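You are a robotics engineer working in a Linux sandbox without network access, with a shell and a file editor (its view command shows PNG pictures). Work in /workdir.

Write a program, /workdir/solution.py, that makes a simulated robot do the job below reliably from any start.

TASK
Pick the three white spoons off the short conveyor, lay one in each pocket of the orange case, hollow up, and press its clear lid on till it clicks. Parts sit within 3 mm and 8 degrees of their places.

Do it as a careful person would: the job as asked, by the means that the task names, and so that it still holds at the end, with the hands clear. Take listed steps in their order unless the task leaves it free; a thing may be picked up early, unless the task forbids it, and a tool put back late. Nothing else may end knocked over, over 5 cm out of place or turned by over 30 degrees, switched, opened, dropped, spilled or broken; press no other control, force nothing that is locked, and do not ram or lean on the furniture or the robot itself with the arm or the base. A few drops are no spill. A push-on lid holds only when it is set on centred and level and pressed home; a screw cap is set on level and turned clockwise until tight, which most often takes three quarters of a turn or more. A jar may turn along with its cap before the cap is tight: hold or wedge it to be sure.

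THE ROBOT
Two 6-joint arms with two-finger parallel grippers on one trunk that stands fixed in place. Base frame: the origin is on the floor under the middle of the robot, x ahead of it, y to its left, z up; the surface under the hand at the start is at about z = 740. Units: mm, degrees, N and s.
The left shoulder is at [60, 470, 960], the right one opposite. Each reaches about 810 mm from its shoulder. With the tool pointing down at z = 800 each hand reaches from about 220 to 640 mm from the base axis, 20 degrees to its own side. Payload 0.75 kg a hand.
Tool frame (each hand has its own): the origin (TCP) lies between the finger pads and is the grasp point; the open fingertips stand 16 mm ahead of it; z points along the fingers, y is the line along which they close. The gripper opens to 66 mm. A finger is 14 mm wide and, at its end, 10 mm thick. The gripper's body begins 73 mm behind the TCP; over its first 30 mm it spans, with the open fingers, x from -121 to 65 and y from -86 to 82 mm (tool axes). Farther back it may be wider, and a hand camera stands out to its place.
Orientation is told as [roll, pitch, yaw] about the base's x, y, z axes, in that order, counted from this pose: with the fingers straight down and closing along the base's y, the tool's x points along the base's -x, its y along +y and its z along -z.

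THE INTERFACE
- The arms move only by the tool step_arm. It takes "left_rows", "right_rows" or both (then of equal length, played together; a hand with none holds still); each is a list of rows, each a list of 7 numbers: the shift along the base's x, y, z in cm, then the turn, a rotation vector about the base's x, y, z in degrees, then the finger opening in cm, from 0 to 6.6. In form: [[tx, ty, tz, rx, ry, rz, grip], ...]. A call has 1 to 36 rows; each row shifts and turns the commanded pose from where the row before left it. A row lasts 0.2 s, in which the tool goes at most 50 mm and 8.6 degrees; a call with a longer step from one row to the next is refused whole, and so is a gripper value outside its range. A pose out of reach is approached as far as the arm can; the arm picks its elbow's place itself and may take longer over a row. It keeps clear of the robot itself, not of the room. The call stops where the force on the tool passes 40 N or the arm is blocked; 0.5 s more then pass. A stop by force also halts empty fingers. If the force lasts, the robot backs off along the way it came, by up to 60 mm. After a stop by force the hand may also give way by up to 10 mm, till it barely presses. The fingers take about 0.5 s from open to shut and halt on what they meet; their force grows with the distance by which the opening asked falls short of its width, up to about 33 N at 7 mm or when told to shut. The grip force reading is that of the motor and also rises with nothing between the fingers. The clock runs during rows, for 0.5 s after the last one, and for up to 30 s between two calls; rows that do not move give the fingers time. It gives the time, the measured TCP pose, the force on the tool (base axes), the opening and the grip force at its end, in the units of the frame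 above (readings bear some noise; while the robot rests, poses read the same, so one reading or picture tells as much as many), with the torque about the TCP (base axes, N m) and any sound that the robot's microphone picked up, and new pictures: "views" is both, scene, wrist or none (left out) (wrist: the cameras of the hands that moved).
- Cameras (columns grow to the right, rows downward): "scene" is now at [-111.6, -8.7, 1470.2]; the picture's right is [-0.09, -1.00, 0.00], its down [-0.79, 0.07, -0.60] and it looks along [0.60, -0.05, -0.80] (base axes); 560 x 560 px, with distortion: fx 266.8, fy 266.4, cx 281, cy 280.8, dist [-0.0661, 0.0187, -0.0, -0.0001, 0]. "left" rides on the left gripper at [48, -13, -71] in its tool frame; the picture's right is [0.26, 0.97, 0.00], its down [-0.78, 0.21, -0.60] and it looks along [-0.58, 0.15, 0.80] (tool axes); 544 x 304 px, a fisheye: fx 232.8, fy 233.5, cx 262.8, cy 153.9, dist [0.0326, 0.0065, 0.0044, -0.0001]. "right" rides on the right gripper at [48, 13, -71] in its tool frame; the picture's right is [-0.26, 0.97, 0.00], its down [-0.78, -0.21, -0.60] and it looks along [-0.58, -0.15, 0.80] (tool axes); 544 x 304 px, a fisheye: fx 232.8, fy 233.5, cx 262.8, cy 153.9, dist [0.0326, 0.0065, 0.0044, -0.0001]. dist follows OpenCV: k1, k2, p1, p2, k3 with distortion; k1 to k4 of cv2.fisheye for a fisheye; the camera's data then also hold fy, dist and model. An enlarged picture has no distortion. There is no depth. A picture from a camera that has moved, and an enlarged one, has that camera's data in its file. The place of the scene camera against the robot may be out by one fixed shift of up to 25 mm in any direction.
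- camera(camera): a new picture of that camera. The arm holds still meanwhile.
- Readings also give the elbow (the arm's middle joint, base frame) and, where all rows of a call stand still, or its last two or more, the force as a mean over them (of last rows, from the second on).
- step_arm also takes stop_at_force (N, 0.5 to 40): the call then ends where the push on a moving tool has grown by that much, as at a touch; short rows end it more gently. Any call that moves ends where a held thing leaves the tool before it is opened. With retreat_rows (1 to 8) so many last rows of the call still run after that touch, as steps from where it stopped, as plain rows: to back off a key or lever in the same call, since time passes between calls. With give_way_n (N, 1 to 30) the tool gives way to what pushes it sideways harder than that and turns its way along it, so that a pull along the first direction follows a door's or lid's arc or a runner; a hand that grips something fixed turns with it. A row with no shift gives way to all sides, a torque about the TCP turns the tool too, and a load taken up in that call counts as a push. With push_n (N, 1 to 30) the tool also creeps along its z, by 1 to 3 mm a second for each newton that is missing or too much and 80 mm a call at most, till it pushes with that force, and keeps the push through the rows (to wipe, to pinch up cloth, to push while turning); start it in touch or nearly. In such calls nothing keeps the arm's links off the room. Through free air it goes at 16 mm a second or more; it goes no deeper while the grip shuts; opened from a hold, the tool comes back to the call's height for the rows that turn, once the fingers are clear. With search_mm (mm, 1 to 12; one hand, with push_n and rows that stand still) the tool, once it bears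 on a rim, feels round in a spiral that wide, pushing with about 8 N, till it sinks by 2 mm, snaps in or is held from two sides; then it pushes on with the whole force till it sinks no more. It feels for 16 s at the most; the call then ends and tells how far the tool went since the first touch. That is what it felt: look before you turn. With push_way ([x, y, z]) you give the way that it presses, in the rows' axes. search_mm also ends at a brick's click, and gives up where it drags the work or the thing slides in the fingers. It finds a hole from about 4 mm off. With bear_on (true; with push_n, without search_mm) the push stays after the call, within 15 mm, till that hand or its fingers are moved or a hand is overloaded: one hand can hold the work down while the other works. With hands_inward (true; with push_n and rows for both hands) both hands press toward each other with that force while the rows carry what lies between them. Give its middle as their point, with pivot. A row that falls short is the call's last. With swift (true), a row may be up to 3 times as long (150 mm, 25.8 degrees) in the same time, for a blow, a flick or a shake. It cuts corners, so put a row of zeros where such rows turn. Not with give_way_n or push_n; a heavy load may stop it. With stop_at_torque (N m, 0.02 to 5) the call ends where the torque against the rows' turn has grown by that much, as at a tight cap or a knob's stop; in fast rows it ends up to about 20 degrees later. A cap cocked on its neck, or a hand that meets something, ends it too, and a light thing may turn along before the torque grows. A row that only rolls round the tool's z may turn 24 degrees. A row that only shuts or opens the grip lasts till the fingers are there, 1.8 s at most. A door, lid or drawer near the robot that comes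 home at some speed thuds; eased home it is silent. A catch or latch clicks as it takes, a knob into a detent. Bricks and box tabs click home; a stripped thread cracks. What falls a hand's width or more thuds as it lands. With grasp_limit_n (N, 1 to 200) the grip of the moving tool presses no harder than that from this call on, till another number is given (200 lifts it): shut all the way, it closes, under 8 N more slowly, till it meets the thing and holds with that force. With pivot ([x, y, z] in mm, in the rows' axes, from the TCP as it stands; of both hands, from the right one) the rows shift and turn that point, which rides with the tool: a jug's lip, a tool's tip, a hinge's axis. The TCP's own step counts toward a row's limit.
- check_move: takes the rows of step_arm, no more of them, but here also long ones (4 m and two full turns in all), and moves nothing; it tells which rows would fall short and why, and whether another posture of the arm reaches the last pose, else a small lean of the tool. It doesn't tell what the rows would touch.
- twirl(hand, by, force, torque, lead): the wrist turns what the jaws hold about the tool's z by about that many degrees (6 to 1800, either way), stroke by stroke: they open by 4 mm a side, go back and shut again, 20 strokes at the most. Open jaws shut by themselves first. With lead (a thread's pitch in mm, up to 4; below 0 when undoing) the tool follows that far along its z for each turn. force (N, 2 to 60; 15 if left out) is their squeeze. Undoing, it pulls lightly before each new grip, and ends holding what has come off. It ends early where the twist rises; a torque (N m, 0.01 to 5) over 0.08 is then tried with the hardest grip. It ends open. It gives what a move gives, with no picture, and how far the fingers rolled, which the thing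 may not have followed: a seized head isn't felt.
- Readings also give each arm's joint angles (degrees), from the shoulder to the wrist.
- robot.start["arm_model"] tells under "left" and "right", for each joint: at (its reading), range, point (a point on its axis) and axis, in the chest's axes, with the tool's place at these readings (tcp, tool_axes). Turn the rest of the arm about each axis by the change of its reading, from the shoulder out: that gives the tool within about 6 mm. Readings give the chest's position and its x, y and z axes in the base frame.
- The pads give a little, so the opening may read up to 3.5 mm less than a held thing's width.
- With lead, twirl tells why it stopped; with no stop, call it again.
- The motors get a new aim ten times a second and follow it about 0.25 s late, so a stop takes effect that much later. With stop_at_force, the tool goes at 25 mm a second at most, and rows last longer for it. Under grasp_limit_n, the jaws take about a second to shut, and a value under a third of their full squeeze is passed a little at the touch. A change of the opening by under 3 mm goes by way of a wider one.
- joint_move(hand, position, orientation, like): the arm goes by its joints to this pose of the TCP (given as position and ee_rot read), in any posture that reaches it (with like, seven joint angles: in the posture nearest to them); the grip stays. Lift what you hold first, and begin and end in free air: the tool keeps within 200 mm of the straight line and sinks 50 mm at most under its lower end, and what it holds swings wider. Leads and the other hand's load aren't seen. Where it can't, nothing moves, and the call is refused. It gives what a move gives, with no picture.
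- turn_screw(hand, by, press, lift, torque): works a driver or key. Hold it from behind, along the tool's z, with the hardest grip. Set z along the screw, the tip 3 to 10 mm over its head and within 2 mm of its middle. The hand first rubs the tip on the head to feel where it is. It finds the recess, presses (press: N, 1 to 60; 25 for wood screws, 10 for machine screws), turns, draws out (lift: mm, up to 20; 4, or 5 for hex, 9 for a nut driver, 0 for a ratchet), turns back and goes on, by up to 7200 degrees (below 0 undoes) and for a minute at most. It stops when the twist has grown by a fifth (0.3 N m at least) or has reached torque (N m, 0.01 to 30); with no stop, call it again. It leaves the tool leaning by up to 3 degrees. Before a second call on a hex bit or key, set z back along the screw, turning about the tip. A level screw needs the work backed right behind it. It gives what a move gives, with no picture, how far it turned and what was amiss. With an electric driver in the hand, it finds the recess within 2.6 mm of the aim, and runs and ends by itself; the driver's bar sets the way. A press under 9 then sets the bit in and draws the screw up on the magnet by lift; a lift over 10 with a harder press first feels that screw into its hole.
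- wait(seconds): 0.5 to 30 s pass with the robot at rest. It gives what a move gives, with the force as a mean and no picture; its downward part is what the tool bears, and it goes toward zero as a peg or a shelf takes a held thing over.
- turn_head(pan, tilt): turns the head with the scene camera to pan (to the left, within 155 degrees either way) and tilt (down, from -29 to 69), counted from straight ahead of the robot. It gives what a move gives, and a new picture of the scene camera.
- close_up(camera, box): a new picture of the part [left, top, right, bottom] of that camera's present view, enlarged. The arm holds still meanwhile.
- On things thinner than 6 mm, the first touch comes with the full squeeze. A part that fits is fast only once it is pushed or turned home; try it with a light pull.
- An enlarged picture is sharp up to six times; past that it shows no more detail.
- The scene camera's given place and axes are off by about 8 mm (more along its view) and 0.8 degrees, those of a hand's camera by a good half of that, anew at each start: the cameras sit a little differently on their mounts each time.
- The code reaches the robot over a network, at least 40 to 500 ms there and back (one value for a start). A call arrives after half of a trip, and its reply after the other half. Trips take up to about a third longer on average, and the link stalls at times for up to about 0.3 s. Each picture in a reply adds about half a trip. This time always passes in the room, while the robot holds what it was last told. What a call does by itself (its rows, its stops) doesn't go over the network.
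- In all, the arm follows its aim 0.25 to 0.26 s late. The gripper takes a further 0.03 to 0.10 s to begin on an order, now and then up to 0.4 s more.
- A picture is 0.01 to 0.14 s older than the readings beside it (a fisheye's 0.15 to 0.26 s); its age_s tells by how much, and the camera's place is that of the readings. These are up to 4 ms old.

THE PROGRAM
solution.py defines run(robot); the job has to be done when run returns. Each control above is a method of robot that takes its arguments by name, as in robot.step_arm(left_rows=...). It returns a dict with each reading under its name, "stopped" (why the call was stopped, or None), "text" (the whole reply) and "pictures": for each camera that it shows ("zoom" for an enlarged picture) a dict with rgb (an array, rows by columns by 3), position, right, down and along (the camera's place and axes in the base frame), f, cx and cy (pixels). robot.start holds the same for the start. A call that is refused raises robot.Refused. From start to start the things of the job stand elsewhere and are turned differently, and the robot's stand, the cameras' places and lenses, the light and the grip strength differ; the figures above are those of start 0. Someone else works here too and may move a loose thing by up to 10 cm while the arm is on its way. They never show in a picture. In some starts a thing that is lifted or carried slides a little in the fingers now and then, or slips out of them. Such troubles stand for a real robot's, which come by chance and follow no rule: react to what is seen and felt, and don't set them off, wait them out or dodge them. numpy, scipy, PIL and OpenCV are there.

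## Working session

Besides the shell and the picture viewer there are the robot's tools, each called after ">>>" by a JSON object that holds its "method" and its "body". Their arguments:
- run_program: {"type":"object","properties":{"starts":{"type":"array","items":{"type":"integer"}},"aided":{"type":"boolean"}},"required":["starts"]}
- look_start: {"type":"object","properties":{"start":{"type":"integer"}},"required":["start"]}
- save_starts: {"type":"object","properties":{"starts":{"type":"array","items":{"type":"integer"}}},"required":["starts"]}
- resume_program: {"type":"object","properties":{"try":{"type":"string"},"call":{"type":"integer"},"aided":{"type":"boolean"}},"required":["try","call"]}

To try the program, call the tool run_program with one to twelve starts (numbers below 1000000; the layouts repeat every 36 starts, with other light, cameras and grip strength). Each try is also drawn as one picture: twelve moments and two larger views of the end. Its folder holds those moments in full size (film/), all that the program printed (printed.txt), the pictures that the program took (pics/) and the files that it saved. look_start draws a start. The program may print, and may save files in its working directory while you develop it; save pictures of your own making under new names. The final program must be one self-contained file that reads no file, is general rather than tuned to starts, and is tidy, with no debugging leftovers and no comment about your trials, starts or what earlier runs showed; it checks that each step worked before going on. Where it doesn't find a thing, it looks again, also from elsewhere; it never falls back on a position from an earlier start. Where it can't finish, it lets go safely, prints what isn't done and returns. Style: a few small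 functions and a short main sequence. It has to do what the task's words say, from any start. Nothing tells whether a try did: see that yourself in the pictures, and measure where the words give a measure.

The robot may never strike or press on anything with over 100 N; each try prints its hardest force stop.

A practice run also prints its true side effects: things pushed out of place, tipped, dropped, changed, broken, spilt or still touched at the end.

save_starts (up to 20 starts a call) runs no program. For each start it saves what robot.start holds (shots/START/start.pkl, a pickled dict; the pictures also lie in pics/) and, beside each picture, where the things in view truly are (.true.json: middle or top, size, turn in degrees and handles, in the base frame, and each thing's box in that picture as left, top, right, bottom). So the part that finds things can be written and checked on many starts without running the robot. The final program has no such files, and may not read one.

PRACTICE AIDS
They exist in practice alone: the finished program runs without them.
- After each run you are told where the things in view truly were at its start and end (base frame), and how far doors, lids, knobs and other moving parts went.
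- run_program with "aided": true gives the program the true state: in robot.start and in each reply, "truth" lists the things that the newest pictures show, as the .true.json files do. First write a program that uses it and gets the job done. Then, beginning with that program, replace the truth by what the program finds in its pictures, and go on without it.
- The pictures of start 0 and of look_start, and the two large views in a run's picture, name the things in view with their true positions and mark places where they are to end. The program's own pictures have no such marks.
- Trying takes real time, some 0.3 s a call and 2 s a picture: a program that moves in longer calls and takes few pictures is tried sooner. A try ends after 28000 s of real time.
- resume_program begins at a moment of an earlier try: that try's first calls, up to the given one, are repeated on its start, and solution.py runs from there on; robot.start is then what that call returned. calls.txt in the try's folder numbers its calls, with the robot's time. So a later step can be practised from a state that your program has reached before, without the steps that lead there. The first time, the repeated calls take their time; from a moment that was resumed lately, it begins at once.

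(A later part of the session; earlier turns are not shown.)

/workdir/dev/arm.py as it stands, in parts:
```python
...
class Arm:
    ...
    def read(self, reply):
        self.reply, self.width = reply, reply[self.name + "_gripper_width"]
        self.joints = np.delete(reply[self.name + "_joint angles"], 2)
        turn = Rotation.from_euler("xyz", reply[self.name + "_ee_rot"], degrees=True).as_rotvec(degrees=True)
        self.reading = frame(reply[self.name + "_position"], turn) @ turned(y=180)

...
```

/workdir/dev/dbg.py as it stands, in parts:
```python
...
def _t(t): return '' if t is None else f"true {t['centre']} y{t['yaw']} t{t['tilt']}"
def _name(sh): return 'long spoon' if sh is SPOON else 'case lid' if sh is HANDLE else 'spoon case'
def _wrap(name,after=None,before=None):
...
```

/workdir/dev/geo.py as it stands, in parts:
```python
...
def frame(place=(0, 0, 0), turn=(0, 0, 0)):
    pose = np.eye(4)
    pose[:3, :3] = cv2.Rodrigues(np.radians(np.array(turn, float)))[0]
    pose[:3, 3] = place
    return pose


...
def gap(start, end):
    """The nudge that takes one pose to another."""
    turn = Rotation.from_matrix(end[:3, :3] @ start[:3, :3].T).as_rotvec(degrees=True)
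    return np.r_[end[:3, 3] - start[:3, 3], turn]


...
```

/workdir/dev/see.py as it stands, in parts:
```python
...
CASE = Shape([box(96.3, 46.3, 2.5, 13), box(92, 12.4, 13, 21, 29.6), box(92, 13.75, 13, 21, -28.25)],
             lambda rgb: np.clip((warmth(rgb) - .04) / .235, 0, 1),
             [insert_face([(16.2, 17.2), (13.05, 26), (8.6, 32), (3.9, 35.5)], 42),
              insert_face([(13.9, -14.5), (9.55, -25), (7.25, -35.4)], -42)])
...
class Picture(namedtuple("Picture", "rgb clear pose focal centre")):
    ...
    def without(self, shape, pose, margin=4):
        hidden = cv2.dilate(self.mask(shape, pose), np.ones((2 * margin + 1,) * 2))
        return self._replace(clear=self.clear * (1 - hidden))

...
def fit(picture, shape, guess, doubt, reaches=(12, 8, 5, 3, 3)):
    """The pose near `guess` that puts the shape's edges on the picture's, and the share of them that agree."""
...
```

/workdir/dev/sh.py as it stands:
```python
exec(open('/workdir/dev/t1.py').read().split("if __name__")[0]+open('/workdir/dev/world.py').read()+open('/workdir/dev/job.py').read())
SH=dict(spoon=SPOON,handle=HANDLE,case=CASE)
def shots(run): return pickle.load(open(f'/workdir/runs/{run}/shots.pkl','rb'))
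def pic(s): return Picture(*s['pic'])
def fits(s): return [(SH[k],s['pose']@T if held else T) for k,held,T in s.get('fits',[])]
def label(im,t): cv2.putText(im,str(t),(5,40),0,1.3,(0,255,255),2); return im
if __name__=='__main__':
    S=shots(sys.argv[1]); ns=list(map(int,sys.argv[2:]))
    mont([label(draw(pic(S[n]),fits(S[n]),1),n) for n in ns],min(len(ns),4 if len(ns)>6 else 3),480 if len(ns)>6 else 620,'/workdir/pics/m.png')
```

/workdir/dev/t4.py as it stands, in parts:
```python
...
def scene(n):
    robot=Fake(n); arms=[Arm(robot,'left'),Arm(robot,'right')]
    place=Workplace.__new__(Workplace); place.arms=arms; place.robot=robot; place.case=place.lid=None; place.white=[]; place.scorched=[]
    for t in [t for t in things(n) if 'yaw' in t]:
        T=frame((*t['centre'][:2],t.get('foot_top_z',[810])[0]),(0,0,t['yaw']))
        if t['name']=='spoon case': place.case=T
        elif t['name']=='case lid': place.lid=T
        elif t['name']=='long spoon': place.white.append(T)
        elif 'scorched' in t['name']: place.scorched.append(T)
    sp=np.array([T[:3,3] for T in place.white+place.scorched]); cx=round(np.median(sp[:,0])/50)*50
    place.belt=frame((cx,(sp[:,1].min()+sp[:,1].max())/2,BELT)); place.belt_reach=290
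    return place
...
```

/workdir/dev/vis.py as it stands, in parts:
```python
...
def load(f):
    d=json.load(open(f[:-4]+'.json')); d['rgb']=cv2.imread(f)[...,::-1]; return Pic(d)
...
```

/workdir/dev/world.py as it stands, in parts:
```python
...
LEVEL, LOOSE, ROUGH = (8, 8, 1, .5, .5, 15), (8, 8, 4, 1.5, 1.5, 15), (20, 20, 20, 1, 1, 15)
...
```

View /workdir/pics/m.png

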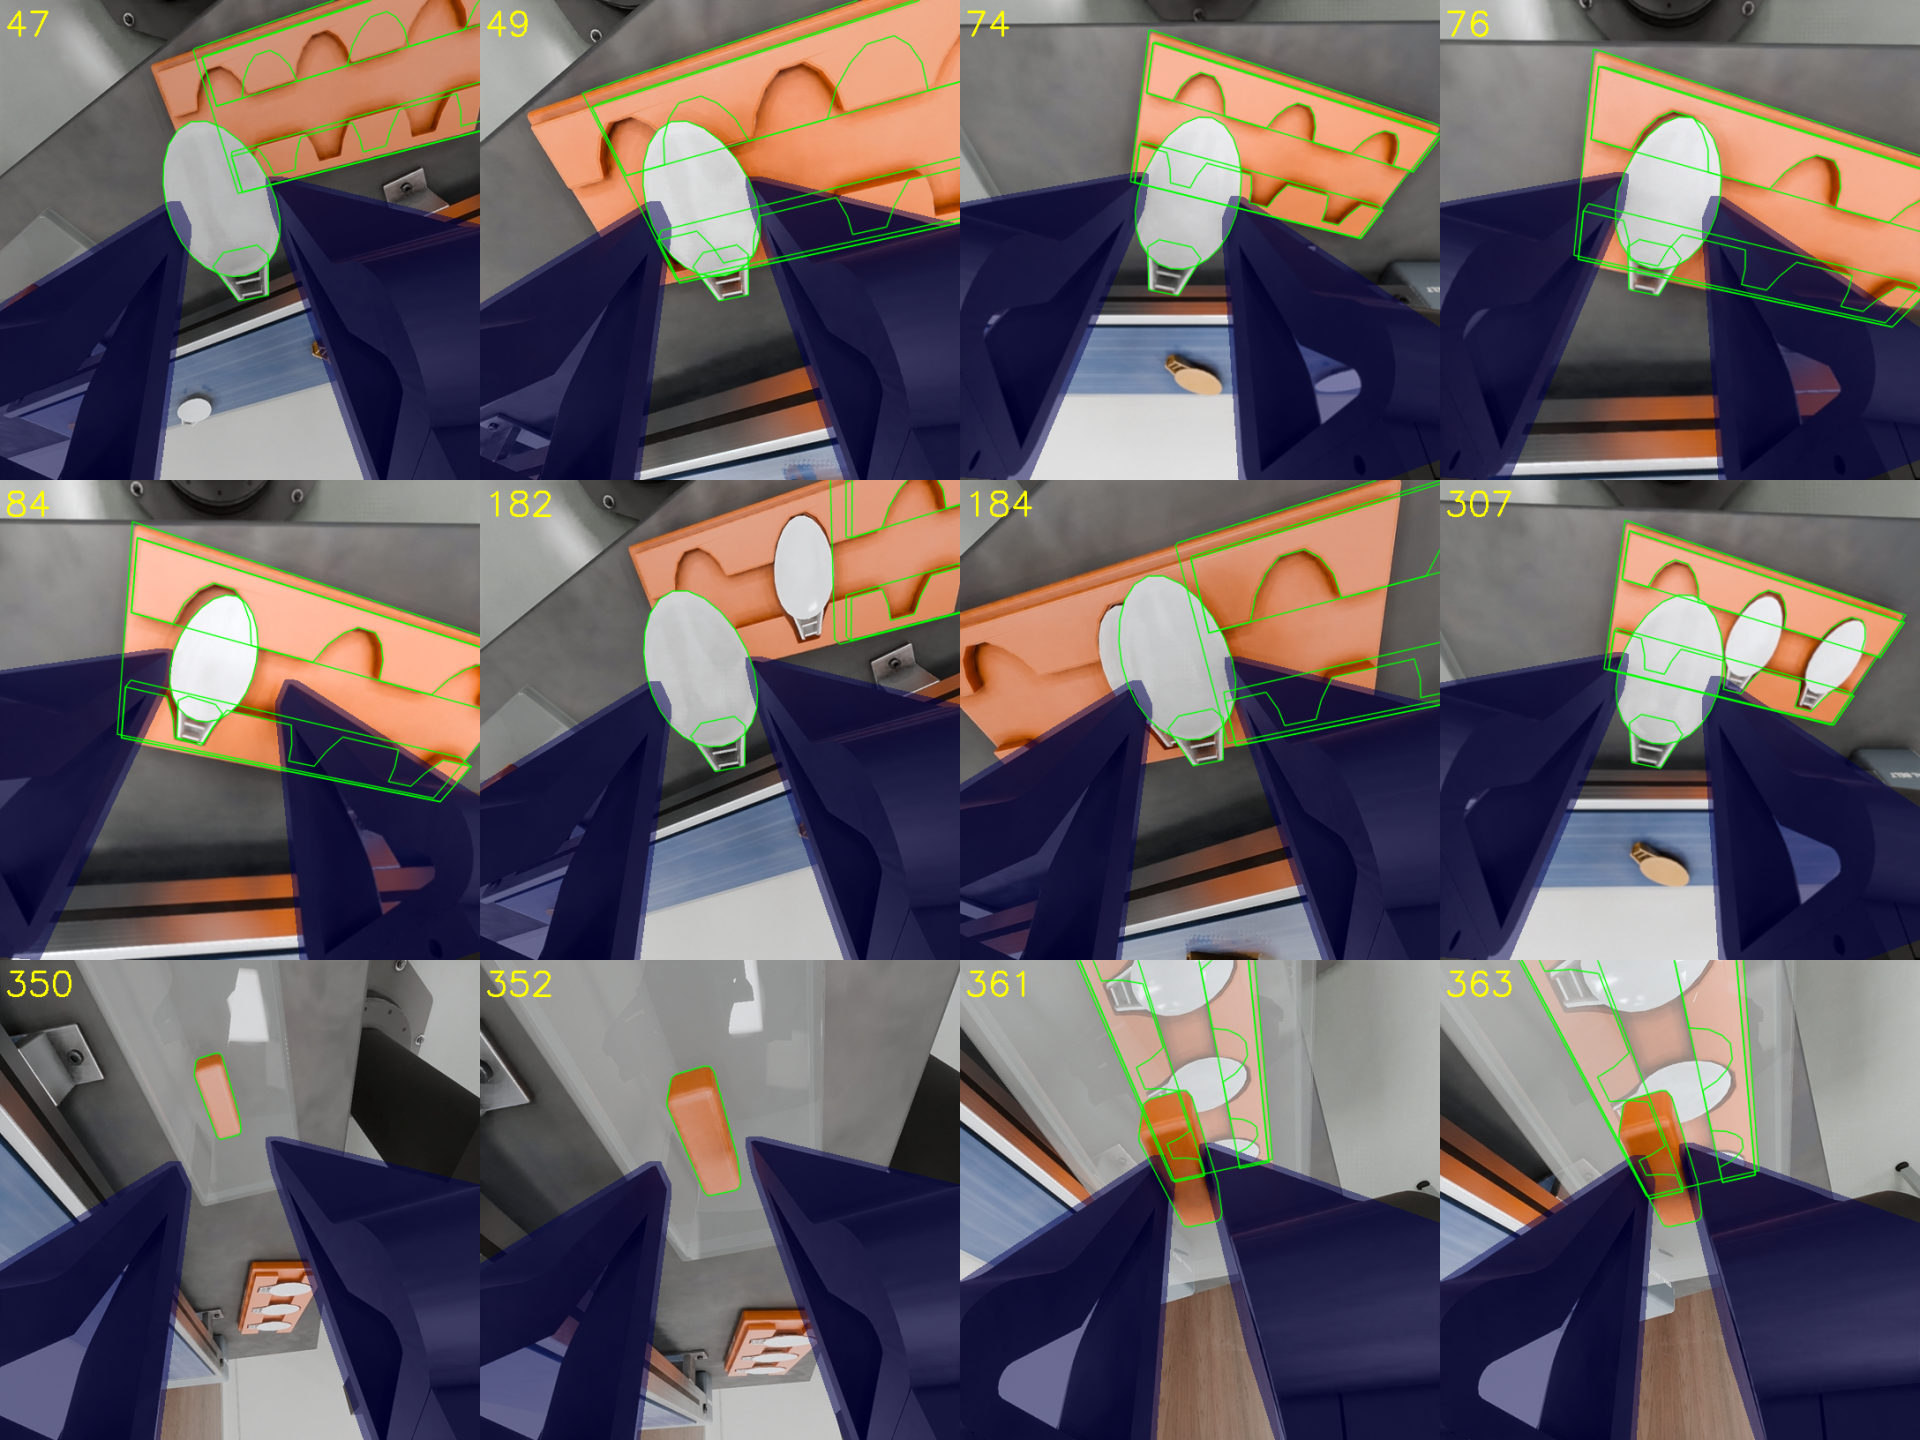

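```bash
cd /workdir; cat > dev/lg.py <<'E'
import pickle,sys
L=pickle.load(open(f'/workdir/runs/{sys.argv[1]}/log.pkl','rb'))
import numpy as np
for a,b in zip(sys.argv[2::2],sys.argv[3::2]):
  for i in range(int(a),min(len(L),int(b))):
    k,kw,r=L[i]; h='left' if 'left_rows' in kw else 'right'
    if k!='step_arm': print(i,k,kw.get('camera')); continue
    tr=r.get('truth',[]); p=np.array(r[h+'_position'])
    near=[t for t in tr if 'yaw' in t and (np.linalg.norm(t['centre'][:2]-p[:2])<45 or t['name']=='spoon case')]
    print(i,h[0],len(kw[h+'_rows']),(np.sum(kw[h+'_rows'],0)[:3]*10).round(1),r[h+'_position'],r[h+'_ft_force'],'w',r[h+'_gripper_width'],r['stopped'] or '',r.get('heard') or '',*[f"{t['name'][-4:]}{[int(v) for v in t['centre']]} {t['yaw']:.0f} t{t['tilt']}" for t in near])
E
python3 dev/lg.py 021_start37 76 85 153 166 257 266 363 386
cat > dev/t10.py <<'E'
exec(open('/workdir/dev/sh.py').read().split("if __name__=='__main__':\n    S=")[0])
S=shots('021_start37')
def tp(s,name,near=None):
    ts=[t for t in s['truth'] if t['name']==name]; t=min(ts,key=lambda t:norm(np.subtract(t['centre'],near))) if near is not None else ts[0]
    return frame((*t['centre'][:2],t['foot_top_z'][0]),(0,0,t['yaw']))
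for n,s in S.items():
    ks=[k for k,h,T in s.get('fits',[])]
    if 'case' not in ks: continue
    p=pic(s)
    for k,h,T in s['fits']:
        if h: p=p.without(SH[k],s['pose']@T,8)
    C=tp(s,'spoon case'); g=frame((2,3,0))@C; o=[]
    for d in(LOOSE,(8,8,4,.05,.05,15),(8,8,.1,.05,.05,15)):
        T,sc=fit(p,CASE,g,d,(18,12,8,5,3,3)); o.append(f'{gap(C,T).round(1)} {sc:.2f}')
    print(n,s['name'][0],round(s['pose'][2,3]),ks,*o)
E
python3 dev/t10.py
```

```text
76 close_up left
77 l 3 [  2.   -1.7 -17. ] [309.1, 0.5, 784.0] [-6.3, 8.9, 2.2] w 33.0   case[324, 54, 750] 75 t0 poon[308, -3, 765] 164 t1
78 l 2 [ 0.2 -1.  -0.8] [309.9, -0.8, 782.4] [-5.8, 8.8, 1.9] w 33.0   case[324, 54, 750] 75 t0 poon[309, -5, 764] 164 t1
79 l 2 [-0.3 -0.  -8.3] [309.8, -1.7, 776.9] [-6.1, 10.4, 3.9] w 33.0   case[324, 54, 750] 75 t0 poon[308, -5, 758] 165 t0
80 l 2 [-4.4  0.5 -3.6] [310.5, -2.0, 776.6] [0.2, 0.0, 4.9] w 33.0   case[324, 54, 750] 75 t0 poon[309, -6, 758] 165 t0
81 l 2 [-0.9  1.2 -2.1] [310.6, -2.1, 776.4] [1.6, -3.0, 10.6] w 33.0   case[324, 54, 750] 75 t0 poon[309, -6, 758] 165 t0
82 l 2 [0. 0. 0.] [311.0, -3.0, 776.2] [3.4, -5.1, 9.6] w 43.8   case[324, 48, 750] 75 t0 poon[308, -11, 758] 165 t0
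83 l 4 [ 2.2 -4.1 47.9] [308.3, 2.1, 801.4] [0.3, 0.0, -4.0] w 43.7   case[323, 48, 750] 74 t0 poon[308, -7, 758] 160 t0
84 close_up left
153 close_up left
154 l 3 [  7.2  -1.2 -18.5] [324.4, 49.2, 779.3] [-3.9, 6.0, 2.2] w 33.0   case[326, 42, 750] 75 t0 poon[324, 44, 764] 165 t0
155 l 2 [ 1.2 -1.4  1.5] [326.4, 48.1, 780.0] [-5.0, 7.4, 0.8] w 33.0   case[326, 42, 750] 75 t0 poon[326, 43, 765] 165 t1
156 l 2 [-1.1 -5.8 11.8] [326.9, 46.7, 782.3] [-1.9, 2.1, -2.6] w 33.0   case[326, 42, 750] 75 t0 poon[326, 41, 767] 165 t1
157 l 2 [-1.5  1.7 -2.3] [327.8, 45.6, 782.2] [4.6, -5.9, -2.0] w 33.0   case[326, 42, 750] 75 t0 poon[327, 40, 767] 165 t1
158 l 2 [-1.7  1.6 -1. ] [325.4, 48.3, 779.5] [3.5, -3.4, -3.3] w 33.0   case[326, 42, 750] 75 t0 poon[325, 43, 764] 165 t0
159 l 2 [ 1.5 -2.3  2.6] [325.5, 47.7, 780.2] [2.7, -3.3, -2.6] w 33.0   case[326, 42, 750] 75 t0 poon[325, 42, 765] 165 t1
160 l 2 [  1.5   4.6 -19. ] [325.2, 47.4, 773.5] [-5.1, 7.3, 3.1] w 33.0   case[326, 42, 750] 75 t0 poon[324, 42, 758] 165 t1
161 l 2 [ 0.9 -0.  -1.2] [326.4, 46.1, 773.4] [-0.4, -1.4, 6.7] w 33.0   case[326, 41, 750] 75 t0 poon[325, 41, 758] 165 t1
162 l 2 [-0.4  1.3 -1.1] [326.4, 46.1, 773.4] [-5.0, 5.2, 4.8] w 32.8   case[326, 41, 750] 75 t0 poon[325, 41, 758] 165 t1
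163 l 2 [0. 0. 0.] [326.9, 46.6, 773.4] [-1.6, 2.4, 3.9] w 44.0   case[328, 46, 750] 75 t0 poon[327, 47, 758] 167 t0
164 l 4 [ 1.5 -3.2 45.9] [325.0, 49.0, 801.7] [-0.5, -0.7, -4.0] w 43.9   case[327, 47, 750] 75 t0 poon[326, 47, 758] 167 t0
165 close_up left
257 l 3 [ -0.8  -4.  -16.7] [329.8, 114.3, 784.0] [-4.5, 5.6, 1.7] w 32.7   case[327, 47, 750] 75 t0 poon[341, 108, 766] 164 t4
258 l 2 [ 5.3 -0.6  9.4] [330.6, 113.5, 783.8] [-0.5, -0.4, -2.7] w 32.7   case[327, 47, 750] 75 t0 poon[342, 107, 766] 164 t4
259 l 2 [ 0.7 -0.1  1. ] [331.2, 113.0, 784.1] [0.9, -2.7, -3.1] w 32.7   case[327, 47, 750] 75 t0 poon[342, 106, 766] 164 t4
260 l 2 [ -2.1   3.4 -17.9] [333.2, 110.9, 779.3] [0.2, -1.7, 3.9] w 32.7   case[327, 47, 750] 75 t0 poon[344, 104, 762] 164 t4
261 l 2 [-1.5  2.4 -3.3] [333.3, 112.0, 779.1] [-2.8, 1.9, 6.6] w 32.7   case[327, 48, 750] 75 t0 poon[344, 105, 761] 164 t4
262 l 2 [-1.5  1.3 -3.2] [333.3, 112.2, 779.0] [-1.6, 1.8, 9.7] w 32.7   case[327, 48, 750] 75 t0 poon[344, 105, 761] 164 t4
263 l 2 [0. 0. 0.] [333.0, 113.1, 778.5] [-1.7, 1.7, 10.6] w 44.8   case[328, 55, 750] 75 t0 poon[344, 112, 758] 167 t0
264 l 4 [ 2.9 -4.5 45.9] [329.4, 117.0, 803.9] [1.2, -1.4, -4.9] w 44.8   case[327, 56, 750] 76 t0 poon[342, 114, 758] 168 t0
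265 close_up left
363 close_up right
364 r 5 [  2.8  -5.9 -46.5] [330.8, 33.2, 809.0] [0.2, 1.9, 1.4] w 15.1   case[326, 61, 750] 76 t0 poon[311, 2, 758] 166 t0 poon[327, 60, 758] 169 t0  lid[327, 41, 790] 75 t6
365 r 2 [-1.  -1.  -5.6] [329.3, 32.9, 804.0] [-0.3, 1.9, 1.4] w 15.1   case[326, 61, 750] 76 t0 poon[311, 2, 758] 166 t0 poon[327, 60, 758] 169 t0  lid[325, 41, 785] 76 t6
366 r 2 [ 0.2 -0.8 -8.1] [330.8, 32.8, 799.2] [0.7, 2.9, 4.8] w 15.1   case[326, 61, 750] 76 t0 poon[311, 2, 758] 166 t0 poon[327, 60, 758] 169 t0  lid[326, 40, 780] 75 t6
367 r 2 [-3.9  2.4 -1.9] [329.7, 31.2, 796.1] [-5.5, -11.0, 6.1] w 15.1   case[326, 61, 750] 76 t0 poon[311, 2, 758] 166 t0 poon[327, 60, 758] 169 t0  lid[325, 38, 777] 76 t6
368 r 7 [-5.3  9.9 -0.8] [331.7, 37.0, 796.2] [-2.4, -8.4, 6.2] w 15.1   case[326, 63, 750] 76 t0 poon[311, 4, 758] 166 t0 poon[327, 62, 758] 169 t0  lid[327, 44, 777] 75 t5
369 r 6 [-7.8  5.6 -0.8] [329.7, 40.5, 796.0] [-2.0, -9.5, 8.1] w 15.1   case[325, 66, 750] 76 t0 poon[309, 7, 758] 166 t0 poon[326, 65, 758] 169 t0  lid[325, 48, 777] 75 t5
370 r 9 [-9.3  5.5 -8.2] [325.8, 47.5, 796.5] [-1.4, -11.0, 13.9] w 15.1   case[323, 71, 750] 76 t0 poon[307, 12, 758] 166 t0 poon[323, 70, 758] 169 t0  lid[321, 54, 778] 76 t1
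371 r 12 [0. 0. 0.] [322.7, 56.2, 792.1] [-4.1, -12.5, 22.3] w 15.1   case[323, 78, 750] 76 t0 poon[308, 19, 758] 166 t0 poon[323, 77, 758] 170 t0  lid[319, 63, 774] 76 t2
372 r 12 [0. 0. 0.] [324.3, 63.8, 789.9] [-5.6, -17.3, 31.1] w 15.1   case[324, 84, 750] 76 t0 poon[309, 25, 758] 166 t0 poon[325, 83, 758] 169 t0  lid[320, 70, 774] 76 t2
373 r 4 [ 1.8  3.  37.9] [320.5, 60.1, 790.0] [6.8, 8.9, 5.5] w 15.1   case[321, 82, 750] 76 t0 poon[306, 23, 758] 166 t0 poon[322, 81, 758] 169 t0  lid[317, 67, 774] 76 t2
374 r 7 [  8.6 -24.   61.6] [311.5, 30.0, 827.9] [1.8, 7.2, -2.7] w 15.1   case[315, 74, 750] 76 t0 poon[299, 15, 758] 166 t0 poon[315, 73, 758] 169 t0  lid[306, 35, 811] 76 t2
375 close_up right
376 r 6 [ -1.7  42.2 -38.1] [316.7, 69.2, 800.7] [-3.9, -10.0, 0.6] w 15.1   case[315, 74, 750] 76 t0 poon[315, 73, 758] 169 t0  lid[312, 74, 784] 75 t3
377 r 2 [-1.5  5.9 14.2] [314.1, 72.1, 802.1] [-0.4, -2.3, -2.5] w 15.1   case[315, 74, 750] 76 t0 poon[315, 73, 758] 169 t0  lid[310, 77, 786] 75 t4
378 r 2 [  1.3  -6.2 -22. ] [314.1, 74.2, 798.3] [0.1, 1.7, 2.3] w 15.1   case[315, 74, 750] 76 t0 poon[315, 73, 758] 169 t0  lid[310, 79, 782] 76 t3
379 r 2 [-0.5 -1.8 -3.7] [313.0, 72.8, 795.7] [-2.3, -4.0, 3.3] w 15.1   case[315, 74, 750] 76 t0 poon[315, 73, 758] 169 t0  lid[309, 78, 779] 76 t3
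380 r 7 [ 7.2 -6.6 11.2] [313.2, 68.3, 793.1] [4.3, 14.7, -2.1] w 15.1   case[315, 72, 750] 76 t0 poon[316, 71, 758] 169 t0  lid[309, 73, 777] 76 t3
381 r 6 [ 6.1 -6.9  0.9] [321.8, 59.1, 793.1] [3.8, 10.0, -3.3] w 15.1   case[318, 64, 750] 76 t0 poon[319, 63, 758] 169 t0  lid[318, 64, 777] 76 t3
382 r 5 [ 0.6 -1.1 -7.4] [322.7, 58.5, 788.4] [4.3, 12.8, 0.2] w 15.1   case[318, 64, 750] 76 t0 poon[319, 63, 758] 169 t0  lid[318, 64, 772] 75 t0
383 r 12 [0. 0. 0.] [327.8, 68.6, 785.9] [-6.0, -9.7, 22.2] w 15.1  snap case[323, 74, 750] 75 t0 poon[324, 73, 758] 169 t0  lid[323, 74, 771] 75 t0
384 r 2 [0. 0. 0.] [329.1, 67.2, 780.8] [-1.6, -1.9, 17.8] w 29.2   case[323, 74, 750] 75 t0 poon[324, 73, 758] 169 t0  lid[323, 74, 771] 75 t0
385 r 4 [ 0.7  0.8 36.5] [324.4, 58.1, 781.2] [4.1, 8.8, -2.5] w 28.3   case[319, 66, 750] 75 t0 poon[319, 64, 758] 168 t0  lid[319, 66, 771] 75 t0
47 r 879 ['spoon', 'case'] [ 3.7  3.4 -0.4 -0.5 -0.9 -0.4] 0.84 [ 3.4  3.6 -0.8 -0.  -0.  -0.3] 0.76 [ 3.4  3.5 -0.   0.  -0.  -0.4] 0.81
49 r 797 ['spoon', 'case'] [ 3.1  3.9 -1.4  0.2  1.4 -0.2] 0.88 [ 3.2  3.9 -0.8 -0.   0.  -0.2] 0.70 [ 3.2  4.2 -0.   0.  -0.  -0.2] 0.60
59 r 795 ['case', 'spoon'] [ 4.1  6.   0.4  0.2  0.9 -0.2] 0.79 [ 4.3  6.   0.6  0.   0.  -0.2] 0.88 [ 4.4  5.7  0.   0.   0.  -0.2] 0.78
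74 l 873 ['spoon', 'case'] [ 0.   1.7 -0.6  0.6  1.8 -0.4] 0.82 [ 0.5  1.3  0.2  0.   0.  -0.8] 0.74 [ 0.6  1.3  0.   0.   0.  -0.8] 0.75
76 l 797 ['spoon', 'case'] [ 1.1  2.4 -1.4  1.3  2.6 -0.2] 0.84 [ 2.2  2.1 -0.8 -0.  -0.  -0.1] 0.67 [ 1.8  2.3  0.  -0.   0.  -0.4] 0.71
84 l 798 ['case', 'spoon'] [ 1.8  2.8 -0.1 -0.4 -0.3  0.4] 0.76 [ 1.7  2.7 -0.2 -0.   0.   0.4] 0.75 [ 1.6  2.8 -0.  -0.   0.   0.5] 0.78
99 r 876 ['spoon', 'case'] [ 3.7  3.9 -0.4 -0.5 -0.9  0.4] 0.83 [ 3.5  4.1 -0.9 -0.  -0.   0.4] 0.77 [ 3.4  3.9 -0.   0.  -0.   0.4] 0.79
101 r 799 ['spoon', 'case'] [ 3.8  4.5 -0.7 -0.2  0.1  0.5] 0.71 [ 3.7  4.5 -0.6 -0.   0.   0.5] 0.71 [ 3.8  4.6 -0.   0.  -0.   0.6] 0.67
113 r 800 ['case', 'spoon'] [ 3.3  4.1 -1.4 -0.1  1.4 -0.4] 0.77 [ 3.4  4.2 -0.7 -0.   0.  -0.4] 0.67 [ 3.5  4.4 -0.   0.  -0.  -0.4] 0.61
127 l 876 ['spoon', 'case'] [ 1.1  3.7  0.3  0.1  0.3 -0.3] 0.72 [ 1.2  3.6  0.3 -0.   0.  -0.3] 0.72 [ 1.2  3.6  0.   0.   0.  -0.3] 0.72
129 l 799 ['spoon', 'case'] [ 1.7  2.8 -2.   0.5  2.3 -0.2] 0.83 [ 2.1  2.9 -1.   0.  -0.  -0.4] 0.69 [ 1.8  2.2 -0.   0.   0.  -0.2] 0.59
137 l 797 ['case', 'spoon'] [ 1.5  3.2 -0.4  0.3  0.6 -0.1] 0.62 [ 1.7  3.3 -0.1 -0.  -0.  -0.1] 0.65 [ 1.6  3.3 -0.  -0.  -0.  -0.1] 0.65
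151 l 875 ['spoon', 'case'] [0.2 3.1 0.5 0.1 0.3 0. ] 0.74 [ 0.2  3.1  0.5 -0.   0.   0. ] 0.76 [0.3 3.1 0.  0.  0.  0. ] 0.72
153 l 799 ['spoon', 'case'] [ 1.2  2.7 -1.2  0.4  1.4  0.1] 0.85 [ 1.7  2.7 -0.6  0.   0.  -0.1] 0.84 [ 1.4  2.7 -0.  -0.   0.   0.1] 0.85
165 l 800 ['case', 'spoon'] [ 1.9  2.4 -1.   0.4  1.6  0. ] 0.78 [ 2.   2.5 -0.2 -0.   0.   0. ] 0.70 [ 2.   2.5 -0.  -0.  -0.   0. ] 0.68
182 r 877 ['spoon', 'case'] [ 4.2  3.2 -0.3 -0.7 -0.9 -0.3] 0.79 [ 3.9  3.4 -0.4 -0.  -0.  -0.2] 0.72 [ 3.9  3.4 -0.  -0.  -0.  -0.2] 0.71
184 r 799 ['spoon', 'case'] [ 3.8  4.9 -0.9  0.2  0.5 -0.1] 0.85 [ 3.8  4.9 -0.6  0.   0.  -0.1] 0.94 [ 3.7  4.7 -0.   0.   0.  -0.1] 0.86
198 r 805 ['case', 'spoon'] [ 3.8  5.5 -0.9 -0.   0.7 -0.1] 0.80 [ 3.9  5.4 -0.6 -0.   0.  -0. ] 0.82 [ 3.7  5.2 -0.  -0.   0.  -0.1] 0.76
254 l 875 ['spoon', 'case'] [ 1.6  4.7  1.1 -0.2  0.6 -0.2] 0.75 [ 1.6  4.6  1.2 -0.   0.  -0.4] 0.78 [ 1.3  4.6  0.  -0.   0.  -0.5] 0.72
256 l 801 ['spoon', 'case'] [ 1.5  4.7 -0.4  0.1  0.6  0. ] 0.86 [ 1.5  4.7 -0.4 -0.   0.  -0.1] 0.81 [ 1.6  4.6 -0.   0.   0.  -0. ] 0.77
265 l 802 ['case', 'spoon'] [ 1.   4.5 -0.2 -0.1  0.5 -0.2] 0.89 [ 1.1  4.5 -0.3 -0.   0.  -0.3] 0.87 [ 1.1  4.4 -0.  -0.   0.  -0.3] 0.88
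283 l 875 ['spoon', 'case'] [ 0.4  4.6  1.3 -0.2  0.4 -0.6] 0.77 [ 0.4  4.6  1.4 -0.   0.  -0.7] 0.78 [ 0.2  4.6  0.  -0.   0.  -0.7] 0.67
285 l 799 ['spoon', 'case'] [ 1.   4.8 -0.5 -0.1  0.4 -0.2] 0.81 [ 1.1  4.8 -0.4 -0.   0.  -0.2] 0.80 [ 1.1  4.7 -0.   0.  -0.  -0.2] 0.75
292 l 804 ['case', 'spoon'] [ 1.5  4.6 -0.2 -0.1  0.4  0.4] 0.78 [ 1.5  4.6 -0.4 -0.   0.   0.3] 0.78 [ 1.5  4.6 -0.  -0.   0.   0.3] 0.77
307 l 875 ['spoon', 'case'] [ 0.7  2.7  0.5  0.1  0.1 -0.1] 0.72 [ 0.7  2.7  0.6  0.   0.  -0.1] 0.72 [ 0.8  2.9  0.   0.  -0.  -0. ] 0.75
309 l 802 ['spoon', 'case'] [ 1.4  3.1 -1.   0.4  1.6  0.4] 0.88 [ 2.1  2.9 -0.6 -0.   0.   0.3] 0.70 [ 1.9  2.9 -0.   0.   0.   0.4] 0.70
317 l 800 ['case', 'spoon'] [ 1.3  2.3 -0.9  0.2  1.8  0.2] 0.76 [ 2.   2.  -0.5 -0.  -0.   0.3] 0.62 [ 1.8  2.  -0.  -0.   0.  -0.1] 0.67
334 l 875 ['spoon', 'case'] [0.6 3.2 0.8 0.3 0.8 0.1] 0.75 [ 1.   3.1  1.  -0.   0.  -0.1] 0.71 [ 1.2  3.4  0.   0.  -0.  -0.1] 0.75
336 l 801 ['spoon', 'case'] [ 1.4  3.4 -1.5  0.4  1.5  0.3] 0.85 [ 2.   3.2 -1.2 -0.   0.   0.3] 0.72 [ 1.6  3.6 -0.   0.   0.   0.4] 0.73
344 l 800 ['case', 'spoon'] [ 1.4  2.9 -0.2  0.3  1.4  0.1] 0.83 [ 1.8  2.7  0.3 -0.   0.  -0. ] 0.84 [ 1.9  2.7 -0.  -0.   0.   0.1] 0.78
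361 r 890 ['handle', 'case'] [ 1.3  4.9 -2.7 -0.1  0.3 -0.2] 0.81 [ 1.4  5.  -2.6 -0.   0.  -0.2] 0.80 [ 1.4  4.3 -0.   0.  -0.  -0.5] 0.70
363 r 855 ['handle', 'case'] [ 1.2  4.6 -2.4 -0.1  0.4 -0. ] 0.75 [ 1.3  4.7 -2.4 -0.   0.  -0.1] 0.75 [ 1.4  4.1 -0.   0.  -0.  -0.3] 0.61
375 r 832 ['handle', 'case'] [ 0.4  3.6 -2.2  0.1  0.4 -0.3] 0.64 [ 0.4  3.6 -2.3 -0.   0.  -0.2] 0.64 [ 0.3  3.  -0.   0.  -0.  -0.4] 0.42
```

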